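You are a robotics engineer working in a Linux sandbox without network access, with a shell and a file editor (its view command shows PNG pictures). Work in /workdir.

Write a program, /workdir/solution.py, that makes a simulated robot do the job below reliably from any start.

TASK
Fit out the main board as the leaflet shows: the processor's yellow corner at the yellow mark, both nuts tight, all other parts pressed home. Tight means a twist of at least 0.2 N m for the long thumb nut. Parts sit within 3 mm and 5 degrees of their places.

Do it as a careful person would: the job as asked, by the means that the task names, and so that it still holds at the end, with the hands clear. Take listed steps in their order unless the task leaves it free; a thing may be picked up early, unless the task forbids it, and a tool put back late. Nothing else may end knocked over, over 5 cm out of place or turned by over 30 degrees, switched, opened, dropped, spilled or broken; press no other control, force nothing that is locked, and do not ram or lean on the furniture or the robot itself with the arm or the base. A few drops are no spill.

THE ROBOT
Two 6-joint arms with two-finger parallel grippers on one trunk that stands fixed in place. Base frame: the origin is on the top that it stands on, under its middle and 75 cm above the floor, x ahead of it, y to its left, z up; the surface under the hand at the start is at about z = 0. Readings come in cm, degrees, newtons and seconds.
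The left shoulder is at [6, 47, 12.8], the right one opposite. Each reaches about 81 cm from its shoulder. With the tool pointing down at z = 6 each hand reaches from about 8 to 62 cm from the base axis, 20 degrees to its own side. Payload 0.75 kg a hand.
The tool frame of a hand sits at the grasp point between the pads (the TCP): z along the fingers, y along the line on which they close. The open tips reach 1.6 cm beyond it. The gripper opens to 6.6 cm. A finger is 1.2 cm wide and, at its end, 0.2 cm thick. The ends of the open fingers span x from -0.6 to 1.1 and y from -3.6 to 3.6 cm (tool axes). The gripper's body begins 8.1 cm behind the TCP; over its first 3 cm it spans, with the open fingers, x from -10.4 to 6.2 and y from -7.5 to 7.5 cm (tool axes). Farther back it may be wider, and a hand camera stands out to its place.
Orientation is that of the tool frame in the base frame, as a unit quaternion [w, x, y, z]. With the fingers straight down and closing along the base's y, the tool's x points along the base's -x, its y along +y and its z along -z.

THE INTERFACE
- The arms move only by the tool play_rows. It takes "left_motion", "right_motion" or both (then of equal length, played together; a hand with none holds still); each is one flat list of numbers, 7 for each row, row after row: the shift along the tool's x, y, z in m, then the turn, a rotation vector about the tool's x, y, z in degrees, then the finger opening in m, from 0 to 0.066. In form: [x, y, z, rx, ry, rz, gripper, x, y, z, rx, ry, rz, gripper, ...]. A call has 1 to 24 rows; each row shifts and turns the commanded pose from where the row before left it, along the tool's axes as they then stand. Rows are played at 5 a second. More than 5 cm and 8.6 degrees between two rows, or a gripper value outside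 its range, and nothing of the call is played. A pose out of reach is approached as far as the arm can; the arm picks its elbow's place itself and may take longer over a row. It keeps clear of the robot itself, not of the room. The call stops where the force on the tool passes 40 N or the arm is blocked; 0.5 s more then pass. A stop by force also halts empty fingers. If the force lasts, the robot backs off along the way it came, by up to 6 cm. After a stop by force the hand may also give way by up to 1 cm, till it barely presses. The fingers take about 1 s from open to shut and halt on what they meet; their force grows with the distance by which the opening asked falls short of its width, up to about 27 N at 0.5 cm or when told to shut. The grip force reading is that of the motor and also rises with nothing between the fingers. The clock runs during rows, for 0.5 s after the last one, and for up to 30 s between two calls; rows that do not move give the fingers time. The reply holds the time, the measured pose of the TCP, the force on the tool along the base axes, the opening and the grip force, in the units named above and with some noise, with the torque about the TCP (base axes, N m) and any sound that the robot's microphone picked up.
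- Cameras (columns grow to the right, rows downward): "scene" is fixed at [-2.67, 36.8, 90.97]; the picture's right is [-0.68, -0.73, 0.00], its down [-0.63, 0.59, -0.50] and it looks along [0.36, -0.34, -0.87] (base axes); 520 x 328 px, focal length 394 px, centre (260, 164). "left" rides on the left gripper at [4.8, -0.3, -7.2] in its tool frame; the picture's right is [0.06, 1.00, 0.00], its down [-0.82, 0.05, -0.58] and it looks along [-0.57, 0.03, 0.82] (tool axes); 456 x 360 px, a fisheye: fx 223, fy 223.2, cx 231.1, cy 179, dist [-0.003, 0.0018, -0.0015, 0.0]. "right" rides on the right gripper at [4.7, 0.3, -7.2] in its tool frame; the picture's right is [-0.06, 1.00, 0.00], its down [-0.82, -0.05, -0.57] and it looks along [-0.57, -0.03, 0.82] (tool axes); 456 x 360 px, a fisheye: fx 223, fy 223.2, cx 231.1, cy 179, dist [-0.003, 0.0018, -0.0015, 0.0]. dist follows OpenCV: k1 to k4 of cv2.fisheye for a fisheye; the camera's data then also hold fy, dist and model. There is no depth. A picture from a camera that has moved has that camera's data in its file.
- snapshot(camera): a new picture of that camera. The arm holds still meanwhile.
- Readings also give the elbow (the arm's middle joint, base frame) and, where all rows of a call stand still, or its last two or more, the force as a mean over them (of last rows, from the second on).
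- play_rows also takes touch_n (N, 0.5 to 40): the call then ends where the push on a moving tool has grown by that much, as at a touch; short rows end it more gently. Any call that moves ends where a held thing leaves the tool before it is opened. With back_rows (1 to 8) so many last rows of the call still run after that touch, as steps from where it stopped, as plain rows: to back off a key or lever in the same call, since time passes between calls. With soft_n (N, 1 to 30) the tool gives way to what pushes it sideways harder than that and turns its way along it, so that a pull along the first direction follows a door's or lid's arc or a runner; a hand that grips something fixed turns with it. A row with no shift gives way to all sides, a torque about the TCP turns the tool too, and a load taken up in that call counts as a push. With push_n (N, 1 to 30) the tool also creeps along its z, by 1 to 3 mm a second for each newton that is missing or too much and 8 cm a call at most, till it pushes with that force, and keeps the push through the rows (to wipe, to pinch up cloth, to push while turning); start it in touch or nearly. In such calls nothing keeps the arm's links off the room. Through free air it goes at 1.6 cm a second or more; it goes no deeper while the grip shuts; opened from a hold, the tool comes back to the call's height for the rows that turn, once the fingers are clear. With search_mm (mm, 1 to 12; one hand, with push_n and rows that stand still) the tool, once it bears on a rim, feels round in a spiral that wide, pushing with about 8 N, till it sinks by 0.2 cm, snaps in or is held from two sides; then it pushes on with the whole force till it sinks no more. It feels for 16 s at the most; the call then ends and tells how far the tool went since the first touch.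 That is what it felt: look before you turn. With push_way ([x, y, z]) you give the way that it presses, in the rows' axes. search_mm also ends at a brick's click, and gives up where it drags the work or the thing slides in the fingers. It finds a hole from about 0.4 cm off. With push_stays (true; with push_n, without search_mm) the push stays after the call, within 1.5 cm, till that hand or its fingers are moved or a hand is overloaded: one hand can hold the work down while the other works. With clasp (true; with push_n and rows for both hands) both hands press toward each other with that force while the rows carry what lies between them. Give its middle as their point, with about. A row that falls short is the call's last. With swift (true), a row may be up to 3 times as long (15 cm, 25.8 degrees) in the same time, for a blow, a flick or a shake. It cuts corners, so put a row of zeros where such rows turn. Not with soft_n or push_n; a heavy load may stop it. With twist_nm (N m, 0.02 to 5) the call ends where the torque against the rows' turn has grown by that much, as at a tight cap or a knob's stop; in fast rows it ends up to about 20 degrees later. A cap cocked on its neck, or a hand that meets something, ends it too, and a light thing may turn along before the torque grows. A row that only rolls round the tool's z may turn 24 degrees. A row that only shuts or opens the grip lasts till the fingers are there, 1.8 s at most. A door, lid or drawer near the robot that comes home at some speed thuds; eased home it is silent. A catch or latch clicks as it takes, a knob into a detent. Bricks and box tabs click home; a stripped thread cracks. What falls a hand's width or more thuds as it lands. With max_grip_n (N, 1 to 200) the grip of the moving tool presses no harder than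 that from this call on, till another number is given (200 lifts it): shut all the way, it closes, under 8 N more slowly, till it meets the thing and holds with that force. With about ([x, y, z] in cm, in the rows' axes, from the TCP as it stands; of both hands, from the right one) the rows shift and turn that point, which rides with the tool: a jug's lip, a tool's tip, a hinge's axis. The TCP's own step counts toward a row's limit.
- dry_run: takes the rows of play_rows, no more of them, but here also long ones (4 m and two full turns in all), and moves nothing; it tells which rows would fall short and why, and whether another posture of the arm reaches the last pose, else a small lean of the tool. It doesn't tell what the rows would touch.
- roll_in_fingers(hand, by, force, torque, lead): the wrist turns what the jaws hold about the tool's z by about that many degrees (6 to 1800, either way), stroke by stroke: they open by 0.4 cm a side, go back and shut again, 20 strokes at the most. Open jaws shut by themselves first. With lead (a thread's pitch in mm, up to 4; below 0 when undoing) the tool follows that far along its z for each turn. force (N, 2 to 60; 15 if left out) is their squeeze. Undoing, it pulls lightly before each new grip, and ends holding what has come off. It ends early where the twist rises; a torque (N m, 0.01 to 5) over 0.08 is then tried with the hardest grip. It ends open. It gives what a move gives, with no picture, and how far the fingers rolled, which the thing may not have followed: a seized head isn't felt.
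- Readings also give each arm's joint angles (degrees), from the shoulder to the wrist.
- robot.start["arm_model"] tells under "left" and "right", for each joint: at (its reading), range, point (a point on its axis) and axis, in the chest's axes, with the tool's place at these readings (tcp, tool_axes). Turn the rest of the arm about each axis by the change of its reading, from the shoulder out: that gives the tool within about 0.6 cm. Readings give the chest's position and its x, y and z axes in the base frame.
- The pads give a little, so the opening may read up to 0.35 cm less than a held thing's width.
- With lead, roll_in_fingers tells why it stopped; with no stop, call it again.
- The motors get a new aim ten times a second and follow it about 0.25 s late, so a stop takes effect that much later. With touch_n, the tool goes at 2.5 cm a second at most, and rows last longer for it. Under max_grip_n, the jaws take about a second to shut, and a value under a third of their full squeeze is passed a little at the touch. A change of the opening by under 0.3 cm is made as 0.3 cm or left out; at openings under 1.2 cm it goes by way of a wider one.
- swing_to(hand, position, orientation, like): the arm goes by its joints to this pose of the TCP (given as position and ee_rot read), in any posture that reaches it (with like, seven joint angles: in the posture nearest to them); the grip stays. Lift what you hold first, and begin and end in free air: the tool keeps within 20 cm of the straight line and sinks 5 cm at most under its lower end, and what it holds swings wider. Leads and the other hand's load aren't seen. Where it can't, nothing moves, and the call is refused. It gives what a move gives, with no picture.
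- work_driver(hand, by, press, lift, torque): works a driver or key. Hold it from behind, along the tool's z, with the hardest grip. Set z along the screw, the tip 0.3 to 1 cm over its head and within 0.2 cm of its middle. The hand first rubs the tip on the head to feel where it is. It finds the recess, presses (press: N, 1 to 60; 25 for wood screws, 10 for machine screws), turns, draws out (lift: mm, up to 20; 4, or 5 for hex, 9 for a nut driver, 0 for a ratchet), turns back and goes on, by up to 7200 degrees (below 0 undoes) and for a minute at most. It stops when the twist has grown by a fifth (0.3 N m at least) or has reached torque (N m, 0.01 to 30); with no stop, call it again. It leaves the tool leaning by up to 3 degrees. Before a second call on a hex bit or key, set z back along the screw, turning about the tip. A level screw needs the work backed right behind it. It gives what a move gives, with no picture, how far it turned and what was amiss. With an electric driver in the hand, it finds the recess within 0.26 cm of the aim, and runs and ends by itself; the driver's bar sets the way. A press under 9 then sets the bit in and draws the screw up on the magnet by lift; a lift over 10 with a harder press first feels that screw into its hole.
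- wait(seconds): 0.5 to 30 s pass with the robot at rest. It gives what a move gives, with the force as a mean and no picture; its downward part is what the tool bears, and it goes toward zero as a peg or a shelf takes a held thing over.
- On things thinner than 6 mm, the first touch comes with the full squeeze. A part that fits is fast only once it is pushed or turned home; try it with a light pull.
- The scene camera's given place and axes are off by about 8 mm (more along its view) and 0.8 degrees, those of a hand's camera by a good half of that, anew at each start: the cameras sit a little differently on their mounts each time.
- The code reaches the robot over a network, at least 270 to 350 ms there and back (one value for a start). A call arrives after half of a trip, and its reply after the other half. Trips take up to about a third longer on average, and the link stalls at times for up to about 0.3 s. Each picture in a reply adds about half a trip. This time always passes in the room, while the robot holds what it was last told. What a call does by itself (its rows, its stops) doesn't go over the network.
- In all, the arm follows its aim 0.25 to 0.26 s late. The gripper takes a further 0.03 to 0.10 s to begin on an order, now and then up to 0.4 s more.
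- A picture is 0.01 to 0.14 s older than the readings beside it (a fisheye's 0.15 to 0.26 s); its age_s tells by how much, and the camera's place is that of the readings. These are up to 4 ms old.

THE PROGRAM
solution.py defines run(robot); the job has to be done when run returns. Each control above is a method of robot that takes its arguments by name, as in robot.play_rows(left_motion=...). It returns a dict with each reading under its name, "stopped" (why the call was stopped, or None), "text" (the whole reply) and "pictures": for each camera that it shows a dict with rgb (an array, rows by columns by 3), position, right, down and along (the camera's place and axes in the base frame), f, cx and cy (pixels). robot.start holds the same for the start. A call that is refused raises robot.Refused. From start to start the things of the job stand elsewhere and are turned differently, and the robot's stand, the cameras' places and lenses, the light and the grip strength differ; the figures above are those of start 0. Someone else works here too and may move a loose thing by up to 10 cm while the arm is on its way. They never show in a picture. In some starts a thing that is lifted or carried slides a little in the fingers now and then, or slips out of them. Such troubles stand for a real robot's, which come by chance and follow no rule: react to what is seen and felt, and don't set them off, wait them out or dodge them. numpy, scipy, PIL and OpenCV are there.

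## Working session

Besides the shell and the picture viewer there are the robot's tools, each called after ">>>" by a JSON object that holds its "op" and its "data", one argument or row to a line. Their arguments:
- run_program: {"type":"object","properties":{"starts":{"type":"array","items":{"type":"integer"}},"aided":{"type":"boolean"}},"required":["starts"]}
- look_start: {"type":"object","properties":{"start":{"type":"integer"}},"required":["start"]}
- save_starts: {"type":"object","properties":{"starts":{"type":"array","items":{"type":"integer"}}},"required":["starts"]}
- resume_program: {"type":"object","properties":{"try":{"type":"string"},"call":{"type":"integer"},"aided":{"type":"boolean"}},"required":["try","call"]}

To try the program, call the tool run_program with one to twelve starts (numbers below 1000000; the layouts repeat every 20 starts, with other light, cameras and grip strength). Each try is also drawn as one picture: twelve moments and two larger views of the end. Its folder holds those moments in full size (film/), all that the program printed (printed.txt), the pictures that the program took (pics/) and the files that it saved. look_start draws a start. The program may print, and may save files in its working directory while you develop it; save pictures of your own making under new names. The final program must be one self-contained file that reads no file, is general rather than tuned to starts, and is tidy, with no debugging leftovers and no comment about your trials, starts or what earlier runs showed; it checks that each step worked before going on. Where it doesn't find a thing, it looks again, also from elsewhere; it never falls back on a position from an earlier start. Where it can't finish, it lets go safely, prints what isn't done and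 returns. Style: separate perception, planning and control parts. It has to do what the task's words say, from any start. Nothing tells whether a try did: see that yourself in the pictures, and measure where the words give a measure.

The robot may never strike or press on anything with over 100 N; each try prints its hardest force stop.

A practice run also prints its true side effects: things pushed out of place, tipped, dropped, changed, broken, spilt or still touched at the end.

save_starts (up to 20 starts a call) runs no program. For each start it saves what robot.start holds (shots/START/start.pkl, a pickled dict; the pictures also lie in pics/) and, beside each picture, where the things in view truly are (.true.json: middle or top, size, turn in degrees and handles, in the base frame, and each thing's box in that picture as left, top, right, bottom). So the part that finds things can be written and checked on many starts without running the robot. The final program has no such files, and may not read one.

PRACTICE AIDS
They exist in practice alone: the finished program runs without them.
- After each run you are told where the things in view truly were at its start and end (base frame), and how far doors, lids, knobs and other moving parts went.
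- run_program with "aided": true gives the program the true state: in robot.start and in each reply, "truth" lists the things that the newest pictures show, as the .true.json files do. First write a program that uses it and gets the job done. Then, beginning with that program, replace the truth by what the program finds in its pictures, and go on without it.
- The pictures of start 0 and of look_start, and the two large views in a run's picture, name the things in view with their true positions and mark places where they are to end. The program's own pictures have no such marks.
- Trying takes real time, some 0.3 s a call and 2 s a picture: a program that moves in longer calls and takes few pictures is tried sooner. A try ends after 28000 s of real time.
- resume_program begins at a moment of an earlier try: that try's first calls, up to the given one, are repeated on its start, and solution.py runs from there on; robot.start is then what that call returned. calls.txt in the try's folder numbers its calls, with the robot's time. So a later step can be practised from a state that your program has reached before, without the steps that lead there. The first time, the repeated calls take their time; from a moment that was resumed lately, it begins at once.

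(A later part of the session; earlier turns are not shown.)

```bash
cd /workdir; cat src/a_geometry.py src/b_models.py src/c_camera.py
```

```text
import itertools
from dataclasses import dataclass, field

import cv2
import numpy as np
from scipy.spatial.transform import Rotation

# ======================================================================================
# Geometry. Lengths are in cm; a pose is a 4 x 4 matrix.
# ======================================================================================

X, Y, Z = np.eye(3)


def unit(v):
    v = np.asarray(v, float)
    return v / (np.linalg.norm(v, axis=-1, keepdims=True) + 1e-12)


def rot(v):
    """Rotation matrix of a rotation vector in radians."""
    return cv2.Rodrigues(np.asarray(v, float))[0]


def turn(axis, degrees):
    return rot(unit(axis) * np.radians(degrees))


def rotvec(R):
    return Rotation.from_matrix(R[:3, :3]).as_rotvec()


def angle(R):
    """Angle of a rotation in degrees."""
    return np.degrees(np.arccos(np.clip((np.trace(R[:3, :3]) - 1) / 2, -1, 1)))


def between(a, b):
    """Smallest rotation that turns direction a into direction b."""
    axis = np.cross(unit(a), unit(b))
    return rot(unit(axis) * np.arctan2(np.linalg.norm(axis), unit(a) @ unit(b)))


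def pose(R=np.eye(3), p=(0, 0, 0)):
    M = np.eye(4)
    M[:3, :3], M[:3, 3] = R, p
    return M


def shift(p):
    return pose(p=p)


def inv(M):
    return pose(M[:3, :3].T, -M[:3, :3].T @ M[:3, 3])


def apply(M, points):
    return np.asarray(points) @ M[:3, :3].T + M[:3, 3]


def nudge(M, d):
    """Pose M shifted by d[:3] and turned about its own origin by d[3:], in world axes."""
    return pose(rot(d[3:]) @ M[:3, :3], M[:3, 3] + d[:3])


def difference(A, B):
    """The nudge that takes B to A."""
    return np.r_[A[:3, 3] - B[:3, 3], rotvec(A[:3, :3] @ B[:3, :3].T)]


def blend(A, B, s):
    return nudge(A, s * difference(B, A))


class Piece:
    """A convex body between two rings of corners."""

    def __init__(self, low, high, colour):
        low, high = np.asarray(low, float), np.asarray(high, float)
        n = len(low)
        nxt = np.roll(np.arange(n), -1)
        self.colour = np.array(colour, float)
        self.corners = np.vstack([low, high])
        self.centre = self.corners.mean(0)
        self.radius = np.linalg.norm(self.corners - self.centre, axis=1).max()
        sides = np.cross(high[nxt] - low, high - low[nxt])
        caps = [np.cross(r - r[0], r[nxt] - r[0]).sum(0) for r in (low, high)]
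        normals = unit(np.vstack([sides, caps]))
        on = np.vstack([(low + high + low[nxt] + high[nxt]) / 4, low.mean(0), high.mean(0)])
        self.normals = normals * np.sign(((on - self.centre) * normals).sum(1))[:, None]
        self.offsets = (on * self.normals).sum(1)
        self.round = n > 8
        self.edges = [edge for i in range(n) for edge in (
            (i, nxt[i], i, n, False), (n + i, n + nxt[i], i, n + 1, False), (i, n + i, i, (i - 1) % n, self.round))]


def prism(outline, z0, z1, colour):
    outline = np.asarray(outline, float)
    return Piece(np.c_[outline, np.full(len(outline), z0)], np.c_[outline, np.full(len(outline), z1)], colour)


def box(x, y, length, width, z0, z1, colour):
    corners = np.array([[-1, -1], [1, -1], [1, 1], [-1, 1]]) * [length / 2, width / 2] + [x, y]
    return prism(corners, z0, z1, colour)


def disc(x, y, diameter, z0, z1, colour, sides=16):
    a = np.arange(sides) * 2 * np.pi / sides
    return prism(np.c_[np.cos(a), np.sin(a)] * diameter / 2 * (1 + 3.3 / sides ** 2) + [x, y], z0, z1, colour)


def frame(x, y, length, width, wall, z0, z1, colour):
    """Four walls round a pocket; length and width are the outer ones."""
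    return [box(x + s * (length - wall) / 2, y, wall, width, z0, z1, colour) for s in (-1, 1)] + \
           [box(x, y + s * (width - wall) / 2, length, wall, z0, z1, colour) for s in (-1, 1)]


class Solid:
    """A union of convex pieces, with points spread along its edges."""

    def __init__(self, pieces, spacing=0.15):
        self.pieces = pieces
        self.corners = np.vstack([p.corners for p in pieces])
        self.low, self.high = self.corners.min(0), self.corners.max(0)
        self.centres = np.array([p.centre for p in pieces])
        self.radii = np.array([p.radius for p in pieces])
        self.radius = np.linalg.norm(self.corners, axis=1).max()
        rows, first = [], 0
        for piece in pieces:
            for i, j, a, b, smooth in piece.edges:
                count = max(1, round(np.linalg.norm(piece.corners[i] - piece.corners[j]) / spacing))
                rows += [(first + i, first + j, (k + 0.5) / count, smooth, *piece.normals[a], *piece.normals[b])
                         for k in range(count)]
            first += len(piece.corners)
        rows = np.array(rows)
        self.ends, self.share, self.smooth = rows[:, :2].astype(int), rows[:, 2:3], rows[:, 3] > 0
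        self.flanks = rows[:, 4:].reshape(-1, 2, 3)
        start, end = self.corners[self.ends[:, 0]], self.corners[self.ends[:, 1]]
        self.points, self.tangents = start + self.share * (end - start), unit(end - start)

    def clearance(self, points, reach=3.0):
        """Roughly how far each point (own axes) is from the solid, up to reach; below 0 inside."""
        gap = np.full(len(points), reach)
        low, high = points.min(0) - reach, points.max(0) + reach
        for piece in self.pieces:
            if (piece.corners.max(0) > low).all() and (piece.corners.min(0) < high).all():
                gap = np.minimum(gap, (points @ piece.normals.T - piece.offsets).max(1))
        return gap


@dataclass
class Hits:
    """What rays meet first: distance, index of the body, its colour, the face's normal and a number for the face."""
    depth: np.ndarray
    body: np.ndarray
    colour: np.ndarray
    normal: np.ndarray
    face: np.ndarray


def cast(bodies, origin, rays):
    """Casts unit rays from one origin at (solid, pose) pairs."""
    n = len(rays)
    hits = Hits(np.full(n, 1e3), np.full(n, -1), np.zeros((n, 3)), np.zeros((n, 3)), np.full(n, -1))
    for index, (solid, M) in enumerate(bodies):
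        o, v = apply(inv(M), origin), rays @ M[:3, :3]
        towards = solid.centres - o
        cone = np.sqrt(np.maximum((towards ** 2).sum(1) - solid.radii ** 2, 0))
        near = towards @ v.T >= np.where(cone > 0, cone, -1e3)[:, None]
        for k in np.flatnonzero(near.any(1)):
            piece, chosen = solid.pieces[k], np.flatnonzero(near[k])
            slope = piece.normals @ v[chosen].T
            t = (piece.offsets - piece.normals @ o)[:, None] / np.where(np.abs(slope) < 1e-9, 1e-9, slope)
            entry = np.where(slope <= -1e-9, t, -1e3)
            enter = entry.max(0)
            ok = (enter > 0) & (enter < np.where(slope > -1e-9, t, 1e3).min(0)) & (enter < hits.depth[chosen])
            side, chosen = entry[:, ok].argmax(0), chosen[ok]
            hits.depth[chosen], hits.body[chosen], hits.colour[chosen] = enter[ok], index, piece.colour
            hits.normal[chosen] = piece.normals[side] @ M[:3, :3].T
            hits.face[chosen] = (index * 256 + k) * 32 + side
    return hits
# ======================================================================================
# Models. The world frame is the kit's: its origin lies on the table under the middle of
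# the board, x runs toward the leaflet, y toward the card slots, z up.
# ======================================================================================

MAT_TOP, BOARD_TOP = 0.8, 3.2

TABLE, MAT, LAMINATE = (100, 145, 195), (200, 194, 175), (52, 72, 94)
SLATE, STEEL, IVORY, GOLD = (115, 135, 160), (222, 225, 230), (225, 222, 205), (215, 175, 75)
GREY, BLACK, WHITE, YELLOW = (85, 87, 92), (45, 45, 48), (240, 240, 238), (240, 210, 80)


def board_pieces():
    z = BOARD_TOP
    pieces = [box(0, 0, 19.0, 24.4, z - 0.16, z, LAMINATE), box(0, 0, 20.4, 25.8, MAT_TOP, z - 0.97, (195, 198, 204))]
    for y in (10.5, 7.28, 4.06):
        pieces += frame(6.95, y, 2.76, 1.2, 0.27, z, z + 0.75, SLATE)
    for y in (-0.77, -4.48, -8.19):
        pieces += frame(8.8, y, 1.02, 1.8, 0.3, z, z + 0.77, STEEL)
    pieces += frame(0.43, 4.04, 2.0, 2.0, 0.26, z, z + 0.75, SLATE) + frame(-5.99, 4.73, 1.4, 1.4, 0.24, z, z + 0.75, SLATE)
    for y in (10.48, 7.46):
        pieces += frame(-3.48, y, 5.7, 0.83, 0.3, z, z + 0.7, IVORY)
    for x in (-4.68, -7.48):
        pieces += frame(x, -4.49, 0.8, 13.6, 0.26, z, z + 0.7, SLATE)
    pieces += [box(2.25, -4.49, 4.86, 4.86, z, z + 0.5, (70, 70, 74)), box(2.25, -4.49, 3.2, 3.2, z, z + 0.51, GOLD)]
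    for y in (0.52, -9.5):
        pieces += [disc(2.25, y, 1.2, z, z + 0.9, (190, 192, 196)), disc(2.25, y, 0.55, z, z + 2.4, (200, 200, 205))]
    pieces += [box(2.44, 9.26, 1.16, 3.26, z, z + 0.01, WHITE),
               prism([(-0.98, -1.06), (-0.98, -2.43), (0.39, -1.06)], z, z + 0.01, YELLOW)]
    for y in -1.2 - 1.1 * np.arange(7):
        pieces += [disc(-2.36, y, 0.66, z, z + 0.76, (50, 55, 70), 10), disc(-2.36, y, 0.66, z + 0.76, z + 0.78, (200, 205, 230), 10)]
    return pieces


KIT = Solid(board_pieces(), 0.3)
GROUND = [(Solid([box(0, 0, 60, 80, 0, MAT_TOP, MAT)], 100), np.eye(4))]
# ======================================================================================
# Perception: pictures, and fitting models to their edges
# ======================================================================================

OPPONENT = np.array([[0.33, 0.34, 0.33], [1.0, -1.0, 0.0], [0.5, 0.5, -1.0]])


class Lens:
    """A fisheye lens."""

    def __init__(self, picture):
        self.f = np.array([picture["f"], picture["fy"]])
        self.c = np.array([picture["cx"], picture["cy"]])
        self.k = np.r_[np.array(picture["dist"])[::-1], 1.0]
        self.height, self.width = picture["rgb"].shape[:2]
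        self.grid = self.rays(np.dstack(np.meshgrid(np.arange(self.width), np.arange(self.height))))

    def project(self, points):
        r = np.hypot(points[..., 0], points[..., 1]) + 1e-12
        theta = np.arctan2(r, points[..., 2])
        return points[..., :2] * (theta * np.polyval(self.k, theta ** 2) / r)[..., None] * self.f + self.c

    def rays(self, pixels):
        xy = (np.asarray(pixels, float) - self.c) / self.f
        d = np.linalg.norm(xy, axis=-1) + 1e-12
        theta = d
        for _ in range(3):
            theta = d / np.polyval(self.k, theta ** 2)
        return np.concatenate([xy * (np.sin(theta) / d)[..., None], np.cos(theta)[..., None]], -1)


@dataclass
class View:
    """A picture with its lens, the camera's pose and the pixels that show the room rather than the hand."""
    rgb: np.ndarray
    lens: Lens
    pose: np.ndarray
    free: np.ndarray

    def project(self, points):
        return self.lens.project((np.asarray(points) - self.pose[:3, 3]) @ self.pose[:3, :3])

    def rays(self, pixels):
        return self.lens.rays(pixels) @ self.pose[:3, :3].T

    def shows(self, pixels):
        u, v = np.moveaxis(np.round(pixels).astype(int), -1, 0)
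        inside = (u >= 0) & (u < self.lens.width) & (v >= 0) & (v < self.lens.height)
        return inside & self.free[v * inside, u * inside]

    def sample(self, pixels, image=None):
        pixels = pixels.astype(np.float32)
        image = self.rgb if image is None else image
        return cv2.remap(image, pixels[..., 0], pixels[..., 1], cv2.INTER_LINEAR, borderMode=cv2.BORDER_REPLICATE)


def shaded(hits):
    """The colour to expect where rays hit: faces that look up are the brightest."""
    return hits.colour * (0.62 + 0.38 * hits.normal[:, 2:3])


@dataclass
class Edges:
    """Visible edge points of a solid in one view: their indices, and the change of colour to expect across them."""
    index: np.ndarray
    contrast: np.ndarray


def edge_frames(view, solid, M, index):
    """World points, their pixels and the edges' unit normals in the picture."""
    points = apply(M, solid.points[index])
    pixels = view.project(points)
    along = unit(view.project(points + 0.01 * solid.tangents[index] @ M[:3, :3].T) - pixels)
    return points, pixels, along[:, ::-1] * [-1, 1]


def visible_edges(view, solid, M, others):
    eye = view.pose[:3, 3]
    sight = unit(apply(inv(M), eye) - solid.points)
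    facing = (np.einsum("nfk,nk->nf", solid.flanks, sight) > 0).sum(1)
    across = np.abs((solid.tangents * sight).sum(1)) < 0.95
    index = np.flatnonzero(np.where(solid.smooth, facing == 1, facing > 0) & across)
    index = index[view.shows(view.project(apply(M, solid.points[index])))]
    points, pixels, normals = edge_frames(view, solid, M, index)
    hits = cast([(solid, M)] + others, eye, view.rays(np.vstack([pixels - 0.7 * normals, pixels + 0.7 * normals])))
    n, distance = len(index), np.linalg.norm(points - eye, axis=1)
    depth, own = hits.depth.reshape(2, n), hits.body.reshape(2, n) == 0
    seen = (own & (np.abs(depth - distance) < 0.02 * distance)).any(0) & (depth > 0.975 * distance).all(0)
    colours = shaded(hits) @ OPPONENT.T
    contrast = colours[n:] - colours[:n]
    seen &= np.linalg.norm(contrast, axis=1) > 10
    return Edges(index[seen], contrast[seen])


def measure_edges(view, solid, M, edges, reach):
    """Looks up to reach pixels across each edge point for the expected change of colour.

    Returns the points, how their offsets change with their world positions, the offsets found and their weights."""
    points, pixels, normals = edge_frames(view, solid, M, edges.index)
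    if not len(points):
        return points, points, np.zeros(0), np.zeros(0)
    steps = np.arange(-reach - 1.5, reach + 1.51, 0.5)
    lines = pixels[:, None] + steps[:, None] * normals[:, None]
    along = normals[:, None, ::-1] * [-1, 1]
    strip = sum(view.sample(lines + s * along) for s in (-1, 0, 1)) / 3
    level = np.einsum("nsc,nc->ns", strip, unit(edges.contrast) @ OPPONENT)
    rise = level[:, 3:] + level[:, 2:-1] - level[:, 1:-2] - level[:, :-3]
    rise = (rise[:, 1:] + rise[:, :-1]) / 4
    free = view.shows(lines)
    before, middle, after = rise[:, :-2], rise[:, 1:-1], rise[:, 2:]
    expected = np.linalg.norm(edges.contrast, axis=1)
    strength = np.minimum(middle / (0.4 * expected[:, None] + 4), 1 + middle / 1e3)
    peaks = np.where((middle >= before) & (middle > after) & free[:, :-6] & free[:, 6:], strength, 0)
    best = (peaks * np.exp(-0.7 * (steps[3:-3] / reach) ** 2)).argmax(1)
    rows = np.arange(len(best))
    a, b, c = before[rows, best], middle[rows, best], after[rows, best]
    offsets = steps[3:-3][best] + 0.25 * np.clip((a - c) / np.minimum(a - 2 * b + c, -1e-6), -1, 1)
    weights = np.where(peaks[rows, best] > 0.2, peaks[rows, best], 0) * np.minimum(b / 25, 1)
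    gradient = np.stack([((view.project(points + 0.01 * e) - pixels) * normals).sum(1) / 0.01 for e in (X, Y, Z)], 1)
    return points, gradient, offsets, weights


def robust_step(J, offsets, weights, scale, information, error):
    """Gauss-Newton step that mostly ignores offsets beyond scale, drawn toward error by the given information.

    Returns the step and the information that the offsets hold."""
    step = np.zeros(J.shape[1])
    for s in (3 * scale, 2 * scale, scale, scale):
        w = weights / (1 + ((offsets - J @ step) / s) ** 2) ** 2 / max(scale, 0.7) ** 2
        H = J.T @ (J * w[:, None])
        step = np.linalg.solve(H + information, J.T @ (w * offsets) + information @ error)
    return step, H


def spread(cm, degrees):
    """Information matrix of a pose that is known to so many cm and degrees."""
    return np.diag(1 / np.r_[np.broadcast_to(cm, 3), np.radians(np.broadcast_to(degrees, 3))] ** 2)


@dataclass
class Fit:
    """A fitted pose, its information matrix and the share of the model's edge points that the pictures bear out."""
    pose: np.ndarray
    information: np.ndarray
    support: float
    count: int


def fit_pose(views, solid, M, others, information, reaches=(6, 4, 3, 2, 2), prior=None):
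    """Refines the pose M of a solid, which stands among the other bodies, from its edges in the views."""
    prior = M if prior is None else prior
    drawn, H, support, count = None, np.zeros((6, 6)), 0.0, 0
    for reach in reaches:
        if drawn is None or angle(inv(drawn) @ M) > 3 or np.linalg.norm(drawn[:3, 3] - M[:3, 3]) > 0.3:
            drawn, edges = M, [visible_edges(view, solid, M, others) for view in views]
        found = [measure_edges(view, solid, M, e, reach) for view, e in zip(views, edges)]
        points, gradient, offsets, weights = (np.concatenate(column) for column in zip(*found))
        J = np.hstack([gradient, np.cross(points - M[:3, 3], gradient)])
        step, H = robust_step(J, offsets, weights, 0.35 * reach, information, difference(prior, M))
        M, count = nudge(M, step), len(offsets)
        support = (np.minimum(2 * weights, 1) * (np.abs(offsets - J @ step) < 1)).sum() / max(count, 10)
    return Fit(M, H, support, count)
```

```bash
cd /workdir; cat src/d_kinematics.py src/e_calibration.py; cat dev/eng.py dev/show.py dev/cal.py
```

```text
# ======================================================================================
# The arms' kinematics
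# ======================================================================================

MOVING_JOINTS = [0, 1, 3, 4, 5, 6]
DOWN = np.diag([-1.0, 1.0, -1.0])


def about(axis, angles):
    """Rotation matrices about coordinate axis 0, 1 or 2, for an array of angles."""
    R = np.zeros(np.shape(angles) + (3, 3))
    i, j = (axis + 1) % 3, (axis + 2) % 3
    R[..., axis, axis] = 1
    R[..., i, i] = R[..., j, j] = np.cos(angles)
    R[..., j, i] = np.sin(angles)
    R[..., i, j] = -np.sin(angles)
    return R


class Chain:
    """One arm as its motors read it, in the base frame. All methods take arrays of postures or poses."""

    FLANGE = turn(Y, 90)

    def __init__(self, model, chest):
        at, ranges, points, axes = (np.array(model[k], float)[MOVING_JOINTS] for k in ("at", "range", "point", "axis"))
        hand = np.sign(axes[0, 2])
        self.signs = np.array([hand, 1, 1, hand, 1, hand])
        self.low, self.high = np.radians(ranges.T)
        self.shoulder = points[1] + chest
        upper = points[2] - points[1]
        self.upper = np.linalg.norm(upper)
        self.rake = np.arctan2(upper @ np.cross(axes[1], Z), upper[2]) - np.radians(at[1])
        self.fore = np.linalg.norm(points[4] - points[2])
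        self.hand = np.linalg.norm(model["tcp"] - points[4])

    def links(self, q):
        """Elbow, wrist, the forearm's and the wrist's axes and the tool's pose."""
        q = np.moveaxis(np.asarray(q, float), -1, 0)
        waist = about(2, q[0])
        elbow = self.shoulder + self.upper * (waist @ about(1, q[1] + self.rake))[..., 2]
        forearm = waist @ about(1, q[1] + q[2] - np.pi / 2) @ about(0, q[3])
        wrist = elbow + self.fore * forearm[..., 0]
        M = np.zeros(q.shape[1:] + (4, 4))
        M[..., :3, :3] = forearm @ about(1, q[4]) @ about(0, q[5]) @ self.FLANGE
        M[..., :3, 3], M[..., 3, 3] = wrist + self.hand * M[..., :3, 2], 1
        return elbow, wrist, waist, forearm, M

    def forward(self, q):
        return self.links(q)[-1]

    def inverse(self, M):
        """The posture with the elbow up and the wrist bent down; out of reach the elbow is NaN."""
        w = M[..., :3, 3] - self.hand * M[..., :3, 2] - self.shoulder
        out, span = np.hypot(w[..., 0], w[..., 1]), np.linalg.norm(w, axis=-1)
        with np.errstate(invalid="ignore"):
            raised = np.arccos((self.upper ** 2 + span ** 2 - self.fore ** 2) / (2 * self.upper * span))
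            bend = np.arccos((span ** 2 - self.upper ** 2 - self.fore ** 2) / (2 * self.upper * self.fore))
        q0 = np.arctan2(w[..., 1], w[..., 0])
        q1 = np.arctan2(out, w[..., 2]) - raised - self.rake
        q2 = bend + self.rake
        R = np.swapaxes(about(2, q0) @ about(1, q1 + q2 - np.pi / 2), -1, -2) @ M[..., :3, :3] @ self.FLANGE.T
        q3, q5 = np.arctan2(R[..., 1, 0], -R[..., 2, 0]), np.arctan2(R[..., 0, 1], R[..., 0, 2])
        return np.stack([q0, q1, q2, q3, np.arccos(np.clip(R[..., 0, 0], -1, 1)), q5], -1)

    def margin(self, q):
        """How many degrees a posture keeps from the joints' ends, a stretched elbow and a straight wrist."""
        low, high = np.maximum(self.low, np.radians([-180, -90, 22, -100, 12, -180])), self.high.copy()
        high[3] = np.radians(100)
        return np.degrees(np.nan_to_num(np.minimum(q - low, high - q), nan=-1.0).min(-1))

    def load(self, q):
        """Roughly the torques that the arm's own weight puts on its joints, in N m."""
        elbow, wrist, waist, forearm, M = self.links(q)
        hand = M[..., :3, 3] - 11 * M[..., :3, 2] - 0.8 * M[..., :3, 0]
        masses = [(1, 0.8, (self.shoulder + elbow) / 2), (2, 0.75, (elbow + wrist) / 2), (5, 0.8, hand)]
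        joints = [(self.shoulder, waist[..., 2]), (self.shoulder, waist[..., 1]), (elbow, waist[..., 1]),
                  (wrist, forearm[..., 0]), (wrist, forearm[..., 1]), (wrist, M[..., :3, 2])]
        return np.stack([sum((np.cross(centre - point, -0.098 * mass * Z) * axis).sum(-1)
                             for last, mass, centre in masses if last >= j)
                         for j, (point, axis) in enumerate(joints)], -1)
# ======================================================================================
# Perception: where the hands and their cameras truly are
# ======================================================================================

SIDES = ("left", "right")


class Calibration:
    """Maps motor readings to true poses in the kit's frame, and learns that map from pictures.

    Its numbers are the base's place, then for each arm the joints' offsets, their give under load and
    the error of the camera's mount."""

    ARM = np.r_[np.radians([1.0, 0.8, 0.8, 2, 2, 2]), np.radians([0.001, 0.06, 0.12, 0.5, 0.5, 0.01]),
                [0.4] * 3, np.radians([0.5] * 3)]
    SIGMA = np.r_[3, 3, 0.1, np.radians([0.05, 0.05, 3]), ARM, ARM]
    UNMODELLED = np.linalg.inv(spread(0.04, 0.12))

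    def __init__(self, chains, mounts):
        self.chains, self.mounts = chains, mounts
        self.stand = np.eye(4)
        self.x = np.zeros(len(self.SIGMA))
        self.covariance = np.diag(self.SIGMA ** 2)
        self.records = []

    def _terms(self, side, x):
        x = self.x if x is None else x
        own = x[6:].reshape(2, -1)[SIDES.index(side)]
        return nudge(self.stand, x[:6]), own[:6], own[6:12], own[12:]

    def base(self):
        return self._terms(SIDES[0], None)[0]

    def tool(self, side, q, x=None):
        base, offsets, give, _ = self._terms(side, x)
        chain = self.chains[side]
        return base @ chain.forward(q + offsets + give * chain.load(q))

    def mount(self, side, x=None):
        return nudge(self.mounts[side], self._terms(side, x)[3])

    def camera(self, side, q, x=None):
        return self.tool(side, q, x) @ self.mount(side, x)

    def posture(self, side, M):
        """The readings at which the tool truly is at M."""
        base, offsets, give, _ = self._terms(side, None)
        chain = self.chains[side]
        q = chain.inverse(inv(base) @ M) - offsets
        return q - give * chain.load(q)

    def _slopes(self, predict):
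        """Poses predicted from the present numbers, and how they change with each number."""
        now = predict(self.x)
        slopes = np.zeros(now.shape[:-2] + (6, len(self.x)))
        for k, step in enumerate(np.diag(self.SIGMA) * 1e-3):
            moved = predict(self.x + step)
            W = moved[..., :3, :3] @ np.swapaxes(now[..., :3, :3], -1, -2)
            slopes[..., :3, k] = (moved[..., :3, 3] - now[..., :3, 3]) / step[k]
            slopes[..., 3:, k] = W[..., [2, 0, 1], [1, 2, 0]] / step[k]
        return now, slopes

    def doubt(self, side, q):
        """Covariance of the camera's predicted pose."""
        J = self._slopes(lambda x: self.camera(side, q, x))[1]
        return J @ self.covariance @ J.T + self.UNMODELLED

    def learn(self, side, q, M, information):
        """Takes in a camera pose seen at readings q, or with q None a camera's pose on its tool."""
        floor = self.UNMODELLED if q is not None else np.linalg.inv(spread(0.02, 0.1))
        self.records.append((side, q, M, np.linalg.solve(np.eye(6) + information @ floor, information)))
        groups = [[r for r in self.records if r[0] == s and (r[1] is None) == fixed] for s in SIDES for fixed in (0, 1)]
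        groups = [g for g in groups if g]

        def predict(x):
            return np.concatenate([np.tile(self.mount(g[0][0], x), (len(g), 1, 1)) if g[0][1] is None
                                   else self.camera(g[0][0], np.array([r[1] for r in g]), x) for g in groups])

        for _ in range(2):
            H, b = np.diag(self.SIGMA ** -2), -self.x / self.SIGMA ** 2
            for (_, _, seen, W), predicted, J in zip(sum(groups, []), *self._slopes(predict)):
                error = difference(seen, predicted)
                if seen is not M:
                    W = W / (1 + error @ W @ error / 15)
                H, b = H + J.T @ W @ J, b + J.T @ W @ error
            self.covariance = np.linalg.inv(H)
            self.x = self.x + self.covariance @ b


def plan_view(view, centre, half, cell, height):
    """The picture as seen from above on a level plane, and where it is valid; rows run along x."""
    ticks = np.arange(-half, half + cell / 2, cell)
    points = np.dstack(np.meshgrid(ticks + centre[0], ticks + centre[1], [height], indexing="ij"))
    pixels = view.project(points)
    return view.sample(pixels), view.shows(pixels), points


def find_kit(view):
    """Rough pose of the kit in the frame of the view's pose, by matching the board's look from above."""
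    cell = 0.4
    image, valid, points = plan_view(view, view.pose[:2, 3], 44, cell, BOARD_TOP)
    red = np.log(image[..., 0] + 20)
    valid = valid.astype(np.float32)
    local = cv2.GaussianBlur(red * valid, (0, 0), 12) / (cv2.GaussianBlur(valid, (0, 0), 12) + 1e-3)
    red = np.clip(red - local, -0.5, 0.5) * valid
    ticks = np.arange(-45, 46) * cell
    eye = np.array([0, 0, 500.0])
    floor = np.dstack(np.meshgrid(ticks, ticks, [BOARD_TOP], indexing="ij")).reshape(-1, 3)
    look = np.log(cast([(KIT, np.eye(4))] + GROUND, eye, unit(floor - eye)).colour[:, 0] + 20).reshape(91, 91)
    near = ((np.abs(floor[:, 0]) < 12) & (np.abs(floor[:, 1]) < 15)).reshape(91, 91)
    look = ((look - cv2.GaussianBlur(look, (0, 0), 12)) * near).astype(np.float32)
    found = []
    for yaw in range(0, 360, 3):
        turned = cv2.warpAffine(look, cv2.getRotationMatrix2D((45, 45), yaw, 1), (91, 91))
        _, score, _, (j, i) = cv2.minMaxLoc(cv2.matchTemplate(red, turned, cv2.TM_CCORR))
        found.append((score, yaw, points[i + 45, j + 45] * [1, 1, 0]))
    _, yaw, place = max(found, key=lambda f: f[0])
    return [pose(turn(Z, yaw + flip), place) for flip in (0, 180)]


def best_shifts(view, solid, M, edges, radius, count):
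    """The shifts in the picture, up to radius pixels, at which the model's edges match best."""
    keep = np.linspace(0, len(edges.index) - 1, min(len(edges.index), 500)).astype(int)
    _, pixels, normals = edge_frames(view, solid, M, edges.index[keep])
    stride = max(1.0, radius / 12)
    smooth = cv2.GaussianBlur(view.rgb, (0, 0), 0.8 * stride)
    shifts = np.dstack(np.meshgrid(*[np.arange(-12, 13) * stride] * 2)).reshape(-1, 2)
    shifts = shifts[np.linalg.norm(shifts, axis=1) <= radius]
    places = pixels[:, None] + shifts
    change = view.sample(places + stride * normals[:, None], smooth) - view.sample(places - stride * normals[:, None], smooth)
    rise = np.einsum("nsc,nc->ns", change, unit(edges.contrast[keep]) @ OPPONENT)
    score = (np.tanh(rise / (0.5 * np.linalg.norm(edges.contrast[keep], axis=1))[:, None]) * view.shows(places)).sum(0)
    best = []
    for _ in range(count):
        best.append(shifts[score.argmax()])
        score[np.linalg.norm(shifts - best[-1], axis=1) < 3 * stride] = -1e9
    return best


def locate_camera(view, covariance, others):
    """Fits the camera's pose to the kit's edges, starting from the view's pose and its covariance."""
    guess, eye = view.pose, np.eye(4)
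    lever = np.eye(6)
    lever[:3, 3:] = np.cross(guess[:3, 3], np.eye(3)).T
    information = np.linalg.inv(lever @ covariance @ lever.T)
    blur = view.lens.f[0] * np.sqrt(np.trace(covariance[:3, :3]) / guess[2, 3] ** 2 + np.trace(covariance[3:, 3:]))
    starts, reaches = [eye], (4, 2.5, 2)
    if blur > 5:
        edges = visible_edges(view, KIT, eye, others)
        if len(edges.index) < 50:
            return None
        middle = view.project(KIT.points[edges.index].mean(0))
        starts = [shift(guess[:3, 3]) @ pose(between(view.rays(middle), view.rays(middle + s))) @ shift(-guess[:3, 3])
                  for s in best_shifts(view, KIT, eye, edges, min(2.5 * blur, 45), 2)]
        reaches = (14, 10, 10, 7, 7, 5, 4, 3, 2, 2) if blur > 12 else (7, 5, 4, 3, 2, 2)
    best = None
    for start in starts:
        fit = fit_pose([view], KIT, start, others, information, reaches, prior=eye)
        if best is None or fit.support > best.support:
            best = fit
        if best.support > 0.6:
            break
    back = np.linalg.inv(lever)
    return Fit(inv(best.pose) @ guess, lever.T @ best.information @ lever, best.support, best.count)
"""exec the src pieces into this namespace, plus dev helpers"""
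import glob as _g, pickle, sys, time, os
os.environ.setdefault('OPENBLAS_NUM_THREADS','1'); os.environ.setdefault('OMP_NUM_THREADS','1')
for _f in sorted(_g.glob('/workdir/src/[a-z]_*.py')): exec(compile(open(_f).read(),_f,'exec'))
sys.path.insert(0,'/workdir/dev')
from show import grid, load, snaps
np.set_printoptions(precision=3,suppress=True,linewidth=170)
def overlay(view,bodies,others=[],scale=3,centre=None,half=60,cols=[(255,0,0),(0,255,0),(255,0,255),(0,255,255)]):
    im=np.clip(view.rgb,0,255).astype(np.uint8); o=np.zeros(2)
    if centre is not None:
        c=view.project(np.array(centre,float)) if len(centre)==3 else np.array(centre); o=np.round(c)-half
        im=cv2.warpAffine(im,np.array([[1,0,-o[0]],[0,1,-o[1]]],float),(2*half,2*half))
    im=cv2.resize(im,None,fx=scale,fy=scale,interpolation=cv2.INTER_CUBIC)
    for k,(s,M) in enumerate(bodies):
        e=visible_edges(view,s,M,others+[b for j,b in enumerate(bodies) if j!=k]); uv=(view.project(apply(M,s.points[e.index]))-o+0.5)*scale-0.5
        for u,v in np.round(uv).astype(int):
            if 0<=u<im.shape[1]-1 and 0<=v<im.shape[0]-1: im[v:v+1+(scale>2),u:u+1+(scale>2)]=cols[k%len(cols)]
    return im
def fit_shape(build,P,obs,free,iters=(3,2,2,1.5,1.5),sig=0.1,pose_info=None,spacing=0.15):
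    """obs: list of [views, M, others]; poses refined too. P dict is updated."""
    P0=dict(P)
    for reach in iters:
        S=Solid(build(P),spacing); D=[]
        for k in free:
            c=np.vstack([p.corners for p in build({**P,k:P[k]+0.001})]); d=(c-S.corners)/0.001
            D.append(d[S.ends[:,0]]*(1-S.share)+d[S.ends[:,1]]*S.share)
        D=np.array(D); n=len(free); H=np.eye(n)/sig**2; g=np.array([P0[k]-P[k] for k in free])/sig**2; rs=[]
        for ob in obs:
            views,M,others=ob[:3]
            if pose_info is not None: M=ob[1]=fit_pose(views,S,M,others,pose_info,(reach,reach)).pose
            Hl=np.zeros((n+6,n+6)); gl=np.zeros(n+6)
            for v in views:
                e=visible_edges(v,S,M,others); pts,gr,off,w=measure_edges(v,S,M,e,reach)
                J=np.hstack([np.einsum('knc,nc->nk',D[:,e.index],gr@M[:3,:3]),gr,np.cross(pts-M[:3,3],gr)])
                w=w/(1+(off/(0.4*reach))**2)**2/0.49; Hl+=J.T@(J*w[:,None]); gl+=J.T@(w*off); rs.append(np.abs(off[w>0.1]))
            A=Hl[n:,n:]+(pose_info if pose_info is not None else np.eye(6)*1e12)
            H+=Hl[:n,:n]-Hl[:n,n:]@np.linalg.solve(A,Hl[n:,:n]); g+=gl[:n]-Hl[:n,n:]@np.linalg.solve(A,gl[n:])
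        st=np.linalg.solve(H,g)
        for k,s in zip(free,st): P[k]=P[k]+1.3*s
    sd=np.sqrt(np.diag(np.linalg.inv(H)))
    print('med px',np.median(np.concatenate(rs)).round(3),' '.join(f'{k}={P[k]:.3f}'+('?' if s>0.02 else '') for k,s in zip(free,sd)))
    return P
import numpy as np, cv2, pickle
def load(run): return pickle.load(open(f'/workdir/runs/{run}/log.pkl','rb'))
def snaps(log): return [e for e in log if e[0]=='snap']
def grid(ims,cols,name,scale=1,labels=None,interp=cv2.INTER_CUBIC):
    ims=[cv2.resize(np.ascontiguousarray(i),None,fx=scale,fy=scale,interpolation=interp) if scale!=1 else np.ascontiguousarray(i).copy() for i in ims]
    h=max(i.shape[0] for i in ims); w=max(i.shape[1] for i in ims); rows=-(-len(ims)//cols)
    M=np.zeros((rows*h,cols*w,3),np.uint8)
    for k,i in enumerate(ims):
        if i.ndim==2: i=np.dstack([i]*3)
        i=np.clip(i,0,255).astype(np.uint8).copy()
        cv2.putText(i,str(labels[k] if labels else k),(3,13),0,0.45,(255,0,0),1)
        M[k//cols*h:k//cols*h+i.shape[0],k%cols*w:k%cols*w+i.shape[1]]=i
    cv2.imwrite(f'/workdir/v/{name}.png',M[...,::-1])
def lookat(c,X,half=2.0,n=240,up=(0,0,1),interp=cv2.INTER_CUBIC):
    """virtual pinhole crop around X"""
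    X=np.asarray(X,float); a=X-c.M[:3,3]; a/=np.linalg.norm(a); u=np.array(up,float)
    if abs(a@u)>0.97: u=np.array([1.,0,0])
    r=np.cross(a,u); r/=np.linalg.norm(r); d=np.cross(a,r); g=np.linspace(-half,half,n)
    P=X+g[None,:,None]*r+g[:,None,None]*d; uv=c.proj(P).astype(np.float32)
    return cv2.remap(c.rgb,uv[...,0],uv[...,1],interp)
from eng import *
from ba import fmask
def campose(p): return pose(Rotation.from_matrix(np.c_[p['right'],p['down'],p['along']]).as_matrix(),p['position'])
MOUNT={'left':pose(rot(np.radians([-28.05,-26.4,83.63])),[4.76,-0.28,-7.17]),'right':pose(rot(np.radians([-26.85,-28.52,90.26])),[4.74,0.28,-7.28])}
def calibrate(run,verbose=True):
    S=snaps(load(run)); st=pickle.load(open(f'/workdir/shots/{int(run.split("start")[1])%20}/start.pkl','rb'))
    chains={s:Chain(st['arm_model'][s],np.array(st['chest position'])) for s in SIDES}; C=Calibration(chains,MOUNT); lens=Lens(S[0][3])
    masks={}
    for s in SIDES:
        g=np.array([e[3]['rgb'].max(2) for e in S if e[1]==s and e[4]['width']>6]); m=(np.percentile(g,85,axis=0)>130).astype(np.uint8)
        masks[s]=cv2.erode(cv2.morphologyEx(m,cv2.MORPH_CLOSE,np.ones((5,5))),np.ones((5,5)))>0
    V=[]; first=True
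    for e in S:
        s=e[1]; q=chains[s].inverse(campose(e[3])@inv(MOUNT[s])); t=time.time()
        v=View(e[3]['rgb'].astype(np.float32),lens,C.camera(s,q),masks[s]); v.q=q; v.side=s; v.tag=e[2]; v.e=e; v.fit=None; V.append(v)
        if e[2] in('finger','other','stand','grip','leaf'): continue
        if first:
            best=None
            for K in find_kit(v):
                C.stand=inv(K); v.pose=C.camera(s,q); f=locate_camera(v,C.doubt(s,q),GROUND)
                if f and (best is None or f.support>best[0].support): best=f,C.stand
            f,C.stand=best; v.pose=C.camera(s,q); first=False
        else: f=locate_camera(v,C.doubt(s,q),GROUND)
        if f is None: continue
        d=difference(f.pose,v.pose); ok=f.support>0.45 and f.count>150
        if verbose: print(s[0],e[2][:8],f.count,round(f.support,2),d[:3].round(2),np.degrees(d[3:]).round(2),round(time.time()-t,2),'' if ok else 'REJ')
        if ok: C.learn(s,q,f.pose,f.information); v.fit=f
    for v in V:
        v.model=v.pose=C.camera(v.side,v.q)
        if v.fit:
            W=np.linalg.inv(C.doubt(v.side,v.q)); v.pose=nudge(v.pose,np.linalg.solve(W+v.fit.information,v.fit.information@difference(v.fit.pose,v.pose)))
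    return C,V
if __name__=='__main__':
    for run in sys.argv[1:]:
        C,V=calibrate(run,run==sys.argv[1]); print(run,'base',C.base()[:3,3],np.degrees(rotvec(C.base())),sum(v.fit is not None for v in V),len(V))
        for y in C.x[6:].reshape(2,-1): print('  off',np.degrees(y[:6]),'give',np.degrees(y[6:12]),'cam',y[12:15],np.degrees(y[15:]))
        d=np.array([difference(v.pose,v.model) for v in V if v.fit]); print('  rms',np.sqrt((d[:,:3]**2).mean(0)),np.degrees(np.sqrt((d[:,3:]**2).mean(0))))
        pickle.dump((C.x,C.stand,[(v.pose,v.model,v.q,v.free) for v in V]),open(f'/workdir/runs/{run}/cal.pkl','wb'))
def cached(run):
    x,stand,L=pickle.load(open(f'/workdir/runs/{run}/cal.pkl','rb')); S=snaps(load(run)); lens=Lens(S[0][3]); st=pickle.load(open(f'/workdir/shots/{int(run.split("start")[1])%20}/start.pkl','rb'))
    C=Calibration({s:Chain(st['arm_model'][s],np.array(st['chest position'])) for s in SIDES},MOUNT); C.x,C.stand=x,stand; V=[]
    for e,(M,Mm,q,fr) in zip(S,L):
        v=View(e[3]['rgb'].astype(np.float32),lens,M,fr); v.q=q; v.side=e[1]; v.tag=e[2]; v.e=e; v.run=run; V.append(v)
    return C,V
```

```bash
cd /workdir; cat solution.py dev/base.py; ls runs/005_start0 start0/pics; cat start0/pics/000_scene.json
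```

```text
import sys; sys.path.insert(0,'/workdir/dev')
import eng as E
from base import *
def run(robot):
    log=[]
    try: run2(robot,log)
    finally: save(log)
def run2(robot,log):
    dy=[t for t in robot.start['truth'] if t['name']=='processor'][0]['centre'][1]+16.5
    pass; L=Arm(robot,'left',log); R=Arm(robot,'right',log); rng=np.random.default_rng(0)
    for A in L,R: A.c=E.Chain(robot.start['arm_model'][A.side],np.array(robot.start['chest position']))
    def jmove(A,M,still=2):
        q0=A.c.inverse(A.cmd); q1=A.c.inverse(M); P=A.c.forward(q0+(q1-q0)*np.linspace(0,1,200)[:,None]); P[-1]=M
        rows=[]; last=A.cmd
        for i,Q in enumerate(P):
            if i==199 or np.linalg.norm(Q[:3,3]-last[:3,3])>3.5 or E.angle(inv(last)@Q)>7.2:
                D=inv(last)@Q; last=Q; rows.append([*(D[:3,3]/100),*np.degrees(logR(D[:3,:3])),A.grip])
        A.play(rows+[[0,0,0,0,0,0,A.grip]]*still); A.cmd=M.copy()
    def via(A,M,tag):
        if A.c.margin(A.c.inverse(M))<0: return
        if np.linalg.norm(A.cmd[:3,3]-M[:3,3])>10 and A.cmd[2,3]<11:
            jmove(A,T(A.cmd[:3,:3],A.cmd[:3,3]+[0,0,3]) if A.c.margin(A.c.inverse(T(A.cmd[:3,:3],A.cmd[:3,3]+[0,0,3])))>0 else A.cmd,0)
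        jmove(A,M); A.snap(tag)
    body=np.array([[x,y,z] for x in(-10.4,6.2) for y in(-7.5,7.5) for z in(-8.1,-11)]+[[0,3.6,1.6],[0,-3.6,1.6]])
    def views(A,X,n,d,zmin):
        C=[]
        for _ in range(3000):
            Rm=rot(np.r_[rng.normal(0,0.4,2),0])@rz(rng.uniform(-180,180))@DOWN
            dirn=E.unit(np.array([-4.8,0,7.2])+[rng.uniform(0,5),rng.uniform(-1,1),0])
            cam=X-Rm@dirn*d; M=T(Rm,cam-Rm@np.array([4.8,0,-7.2])); B=body@Rm.T+M[:3,3]
            if A.c.margin(A.c.inverse(M))<6 or B[-2:,2].min()<zmin or B[:8,2].min()<zmin+4 or (B[:,0]-0.42*B[:,2]).max()>53 or B[:,0].min()<12: continue
            C.append((M,E.unit(cam-X)))
        out=[]
        while C and len(out)<n:
            q=A.c.inverse(out[-1][0] if out else A.cmd)
            sc=[min([np.linalg.norm(v-o[1]) for o in out]+[0.9])-0.15*np.abs(A.c.inverse(M)-q).max()+(0.5*v[2] if not out else 0) for M,v in C]
            out.append(C[int(np.argmax(sc))])
        return [o[0] for o in out]
    truth=robot.start['truth']
    for A,O,sg in [(L,R,1),(R,L,-1)]:
        jmove(O,T(DOWN,[25,-sg*32,22]))
        for (x,y,z,a,b,c) in [(36,8,18,0,0,0),(36,8,16,30,0,0),(32,2,11,15,-25,0),(30,2,11,-25,0,0),(36,4,10,0,0,60),(39,8,10,10,-20,-110),(39,12,10,0,20,-60),(38,0,10,0,-25,10)]:
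            via(A,T(rx(sg*b)@ry(a)@rz(sg*c)@DOWN,[x,sg*y+dy*0.7,z]),'board')
        for (x,y,z,a,c) in ([(26,14,16,15,0),(34,28,16,10,0),(46,28,14,10,0),(32,24,13,10,-70)] if sg>0 else [(28,-20,15,15,0),(42,-22,15,10,0),(34,-22,12,10,70)]):
            via(A,T(ry(a)@rz(c)@DOWN,[x,y+dy,z]),'over')
        seen=set()
        for t in sorted(truth,key=lambda t:t['centre'][0]):
            if (t['centre'][1]>-9+dy)!=(sg>0) or 'shirt' in t['name'] or t['name'] in seen: continue
            if 'nut' not in t['name']: seen.add(t['name'])
            big=max(t['size'])>5
            for M in views(A,np.array(t['centre']),4,17 if big else 15,6.5): via(A,M,t['name'])
        jmove(A,T(DOWN,[34,sg*25,20]))
        jmove(A,T(DOWN,[30,sg*20,14]),1); q=A.c.inverse(A.cmd)
        if sg>0:
            for k,s in enumerate([1]*8+[-1]*12+[0]*2+[1]*10):
                q=q+np.radians(0.25)*s*np.array([0.3,1,1,1,1,1]); M=A.c.forward(q); D=inv(A.cmd)@M; A.cmd=M
                r=A.play([[*(D[:3,3]/100),*np.degrees(logR(D[:3,:3])),A.grip]]+[[0,0,0,0,0,0,A.grip]]*(1 if s else 20)); log.append(('stair',q.copy(),A.c.inverse(A.pose),A.force))
        jmove(A,T(rz(-sg*30)@ry(-50)@DOWN,[45,sg*38,30]))
        for w in [6.6,5,3.5,2,1,0]:
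            A.setgrip(w); A.play([[0,0,0,0,0,0,A.grip]]*4); A.snap('finger')
        A.setgrip(6.6)
    jmove(R,T(rx(45)@rz(-90)@DOWN,[36,-14,22]))
    for c in [0,-45,-90]:
        jmove(L,T(rz(c)@DOWN,[30,14,10])); R.snap('other'); log.append(('otherpose',L.pose.copy()))
    jmove(L,T(DOWN,[30,30,20])); jmove(R,T(rz(110)@ry(-30)@DOWN,[24,-16,24])); R.snap('stand')
    save(log)
import numpy as np, time, pickle, os
from scipy.spatial.transform import Rotation as Rot
def q2R(q): return Rot.from_quat([q[1],q[2],q[3],q[0]]).as_matrix()
def R2q(R):
    q=Rot.from_matrix(R).as_quat(); return [float(q[3]),float(q[0]),float(q[1]),float(q[2])]
DOWN=np.diag([-1.,1,-1])
def rot(v):
    v=np.asarray(v,float); a=np.linalg.norm(v)
    if a<1e-12: return np.eye(3)
    k=v/a; K=np.array([[0,-k[2],k[1]],[k[2],0,-k[0]],[-k[1],k[0],0]])
    return np.eye(3)+np.sin(a)*K+(1-np.cos(a))*K@K
def logR(R): return Rot.from_matrix(R).as_rotvec()
def rx(d): return rot([np.radians(d),0,0])
def ry(d): return rot([0,np.radians(d),0])
def rz(d): return rot([0,0,np.radians(d)])
def T(R=np.eye(3),p=(0,0,0)):
    M=np.eye(4); M[:3,:3]=R; M[:3,3]=p; return M
def inv(M):
    return T(M[:3,:3].T,-M[:3,:3].T@M[:3,3])
IDX=[0,1,3,4,5,6]
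class Chain:
    def __init__(s,m,chest):
        s.at=np.radians(np.array(m['at'])[IDX]); s.rng=np.radians(np.array(m['range'])[IDX])
        s.pt=np.array(m['point'])[IDX]+chest; s.ax=np.array(m['axis'])[IDX]; s.ax/=np.linalg.norm(s.ax,axis=1)[:,None]
        s.M=T(Rot.from_matrix(np.array(m['tool_axes']).T).as_matrix(),np.array(m['tcp'])+chest)
    def fk(s,q,jac=False):
        A=np.eye(4); P=[];W=[]
        for i in range(6):
            P.append(A[:3,:3]@s.pt[i]+A[:3,3]); W.append(A[:3,:3]@s.ax[i])
            R=rot(s.ax[i]*(q[i]-s.at[i])); A=A@T(R,s.pt[i]-R@s.pt[i])
        M=A@s.M
        if not jac: return M
        P=np.array(P);W=np.array(W)
        return M,np.vstack([np.cross(W,M[:3,3]-P).T,W.T]),P
    def ik(s,M,q0,it=60):
        q=np.array(q0,float)
        for _ in range(it):
            C,J,_p=s.fk(q,True)
            e=np.r_[M[:3,3]-C[:3,3],20*logR(M[:3,:3]@C[:3,:3].T)]
            if np.linalg.norm(e)<1e-3: break
            J[3:]*=20
            d=np.linalg.solve(J.T@J+0.3*np.eye(6),J.T@e)
            d*=min(1,0.4/np.abs(d).max()); q=np.clip(q+d,s.rng[:,0],s.rng[:,1])
        return q,np.linalg.norm(e)
class Arm:
    def __init__(s,robot,side,log):
        s.robot=robot;s.side=side;s.log=log
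        s.chain=Chain(robot.start['arm_model'][side],np.array(robot.start['chest position'])) if 'arm_model' in robot.start else Chain(pickle.load(open('/workdir/shots/0/start.pkl','rb'))['arm_model'][side],np.array([0,0,12.79]))
        s.upd(robot.start); s.cmd=s.pose.copy(); s.grip=0.066
    def upd(s,r):
        s.r=r; k=s.side
        s.pose=T(q2R(r[k+'_ee_rot']),r[k+'_position']); s.q=np.radians(np.array(r[k+'_joint angles'])[IDX])
        s.force=np.array(r[k+'_force']); s.width=r[k+'_width']
    def rows(s,A,B,step=3.,turn=8.,grip=None):
        n=max(1,int(np.ceil(np.linalg.norm(B[:3,3]-A[:3,3])/step)),int(np.ceil(np.degrees(np.linalg.norm(logR(A[:3,:3].T@B[:3,:3])))/turn)))
        w=logR(A[:3,:3].T@B[:3,:3]); out=[]; P=A
        for i in range(1,n+1):
            Q=T(A[:3,:3]@rot(w*i/n),A[:3,3]+(B[:3,3]-A[:3,3])*i/n); D=inv(P)@Q; P=Q
            out.append([*(D[:3,3]/100),*np.degrees(logR(D[:3,:3])),s.grip])
        return out
    def play(s,rows,**kw):
        for i in range(0,len(rows),24):
            r=s.robot.play_rows(**{s.side+'_motion':[float(x) for row in rows[i:i+24] for x in row]},**kw); s.upd(r)
            s.log.append(('play',s.side,rows[i:i+24],kw,{k:v for k,v in r.items() if k!='pictures'}))
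            if r['stopped']: print('STOP',r['stopped']); break
        return r
    def move(s,B,step=3.,**kw):
        r=s.play(s.rows(s.cmd,B,step)+[[0,0,0,0,0,0,s.grip]],**kw); s.cmd=B.copy(); return r
    def setgrip(s,w,**kw):
        s.grip=w/100; return s.play([[0,0,0,0,0,0,s.grip]]*2,**kw)
    def swing(s,B,like=None):
        kw={} if like is None else {'like':[float(x) for x in np.insert(np.degrees(like),2,0)]}
        r=s.robot.swing_to(hand=s.side,position=[float(x) for x in B[:3,3]],orientation=R2q(B[:3,:3]),**kw); s.upd(r); s.cmd=B.copy()
        s.log.append(('swing',s.side,B,kw,{k:v for k,v in r.items() if k!='pictures'})); return r
    def snap(s,tag=''):
        r=s.robot.snapshot(camera=s.side); p=r['pictures'][s.side]
        s.log.append(('snap',s.side,tag,p,dict(pose=s.pose.copy(),q=s.q.copy(),cmd=s.cmd.copy(),width=s.width,truth=r.get('truth')))); return p
def save(log,name='log.pkl'): pickle.dump(log,open(name,'wb'))
class Cam:
    def __init__(s,p,M=None):
        s.M=T(Rot.from_matrix(np.c_[p['right'],p['down'],p['along']]).as_matrix(),p['position']) if M is None else M
        s.f=np.array([p['f'],p.get('fy',p['f'])]); s.c=np.array([p['cx'],p['cy']]); s.k=p.get('dist'); s.rgb=p.get('rgb')
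    def proj_c(s,X):
        X=np.asarray(X,float)
        if s.k is None: return X[...,:2]/X[...,2:]*s.f+s.c
        r=np.hypot(X[...,0],X[...,1])+1e-12; t=np.arctan2(r,X[...,2]); t2=t*t
        d=t*(1+t2*(s.k[0]+t2*(s.k[1]+t2*(s.k[2]+t2*s.k[3]))))
        return X[...,:2]*(d/r)[...,None]*s.f+s.c
    def proj(s,X): return s.proj_c((np.asarray(X,float)-s.M[:3,3])@s.M[:3,:3])
    def ray_c(s,uv):
        x=(np.asarray(uv,float)-s.c)/s.f
        if s.k is None:
            v=np.concatenate([x,np.ones(x.shape[:-1]+(1,))],-1); return v/np.linalg.norm(v,axis=-1,keepdims=True)
        d=np.linalg.norm(x,axis=-1)+1e-12; t=d.copy()
        for _ in range(4):
            t2=t*t; t=d/(1+t2*(s.k[0]+t2*(s.k[1]+t2*(s.k[2]+t2*s.k[3]))))
        return np.concatenate([x*(np.sin(t)/d)[...,None],np.cos(t)[...,None]],-1)
    def ray(s,uv): return s.ray_c(uv)@s.M[:3,:3].T
    def onz(s,uv,z):
        v=s.ray(uv); return s.M[:3,3]+v*((z-s.M[2,3])/v[...,2])[...,None]
def tri(cams,uvs):
    A=np.zeros((3,3));b=np.zeros(3)
    for c,u in zip(cams,uvs):
        v=c.ray(u);P=np.eye(3)-np.outer(v,v);A+=P;b+=P@c.M[:3,3]
    return np.linalg.solve(A,b)
CAMT={'left':T(rot(np.radians([-28.05,-26.4,83.63])),[4.76,-0.28,-7.17]),'right':T(rot(np.radians([-26.85,-28.52,90.26])),[4.74,0.28,-7.28])}
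runs/005_start0:
cal.pkl
calls.txt
film
film.png
log.pkl
pics
printed.txt
solution.py

start0/pics:
000_left.json
000_left.png
000_right.json
000_right.png
000_scene.json
000_scene.png
{"position": [-2.67, 36.8, 90.97], "right": [-0.6818, -0.7315, 0.0], "down": [-0.6341, 0.591, -0.4986], "along": [0.3648, -0.34, -0.8668], "f": 394.2, "cx": 260.0, "cy": 164.0, "age_s": 0.061}
```

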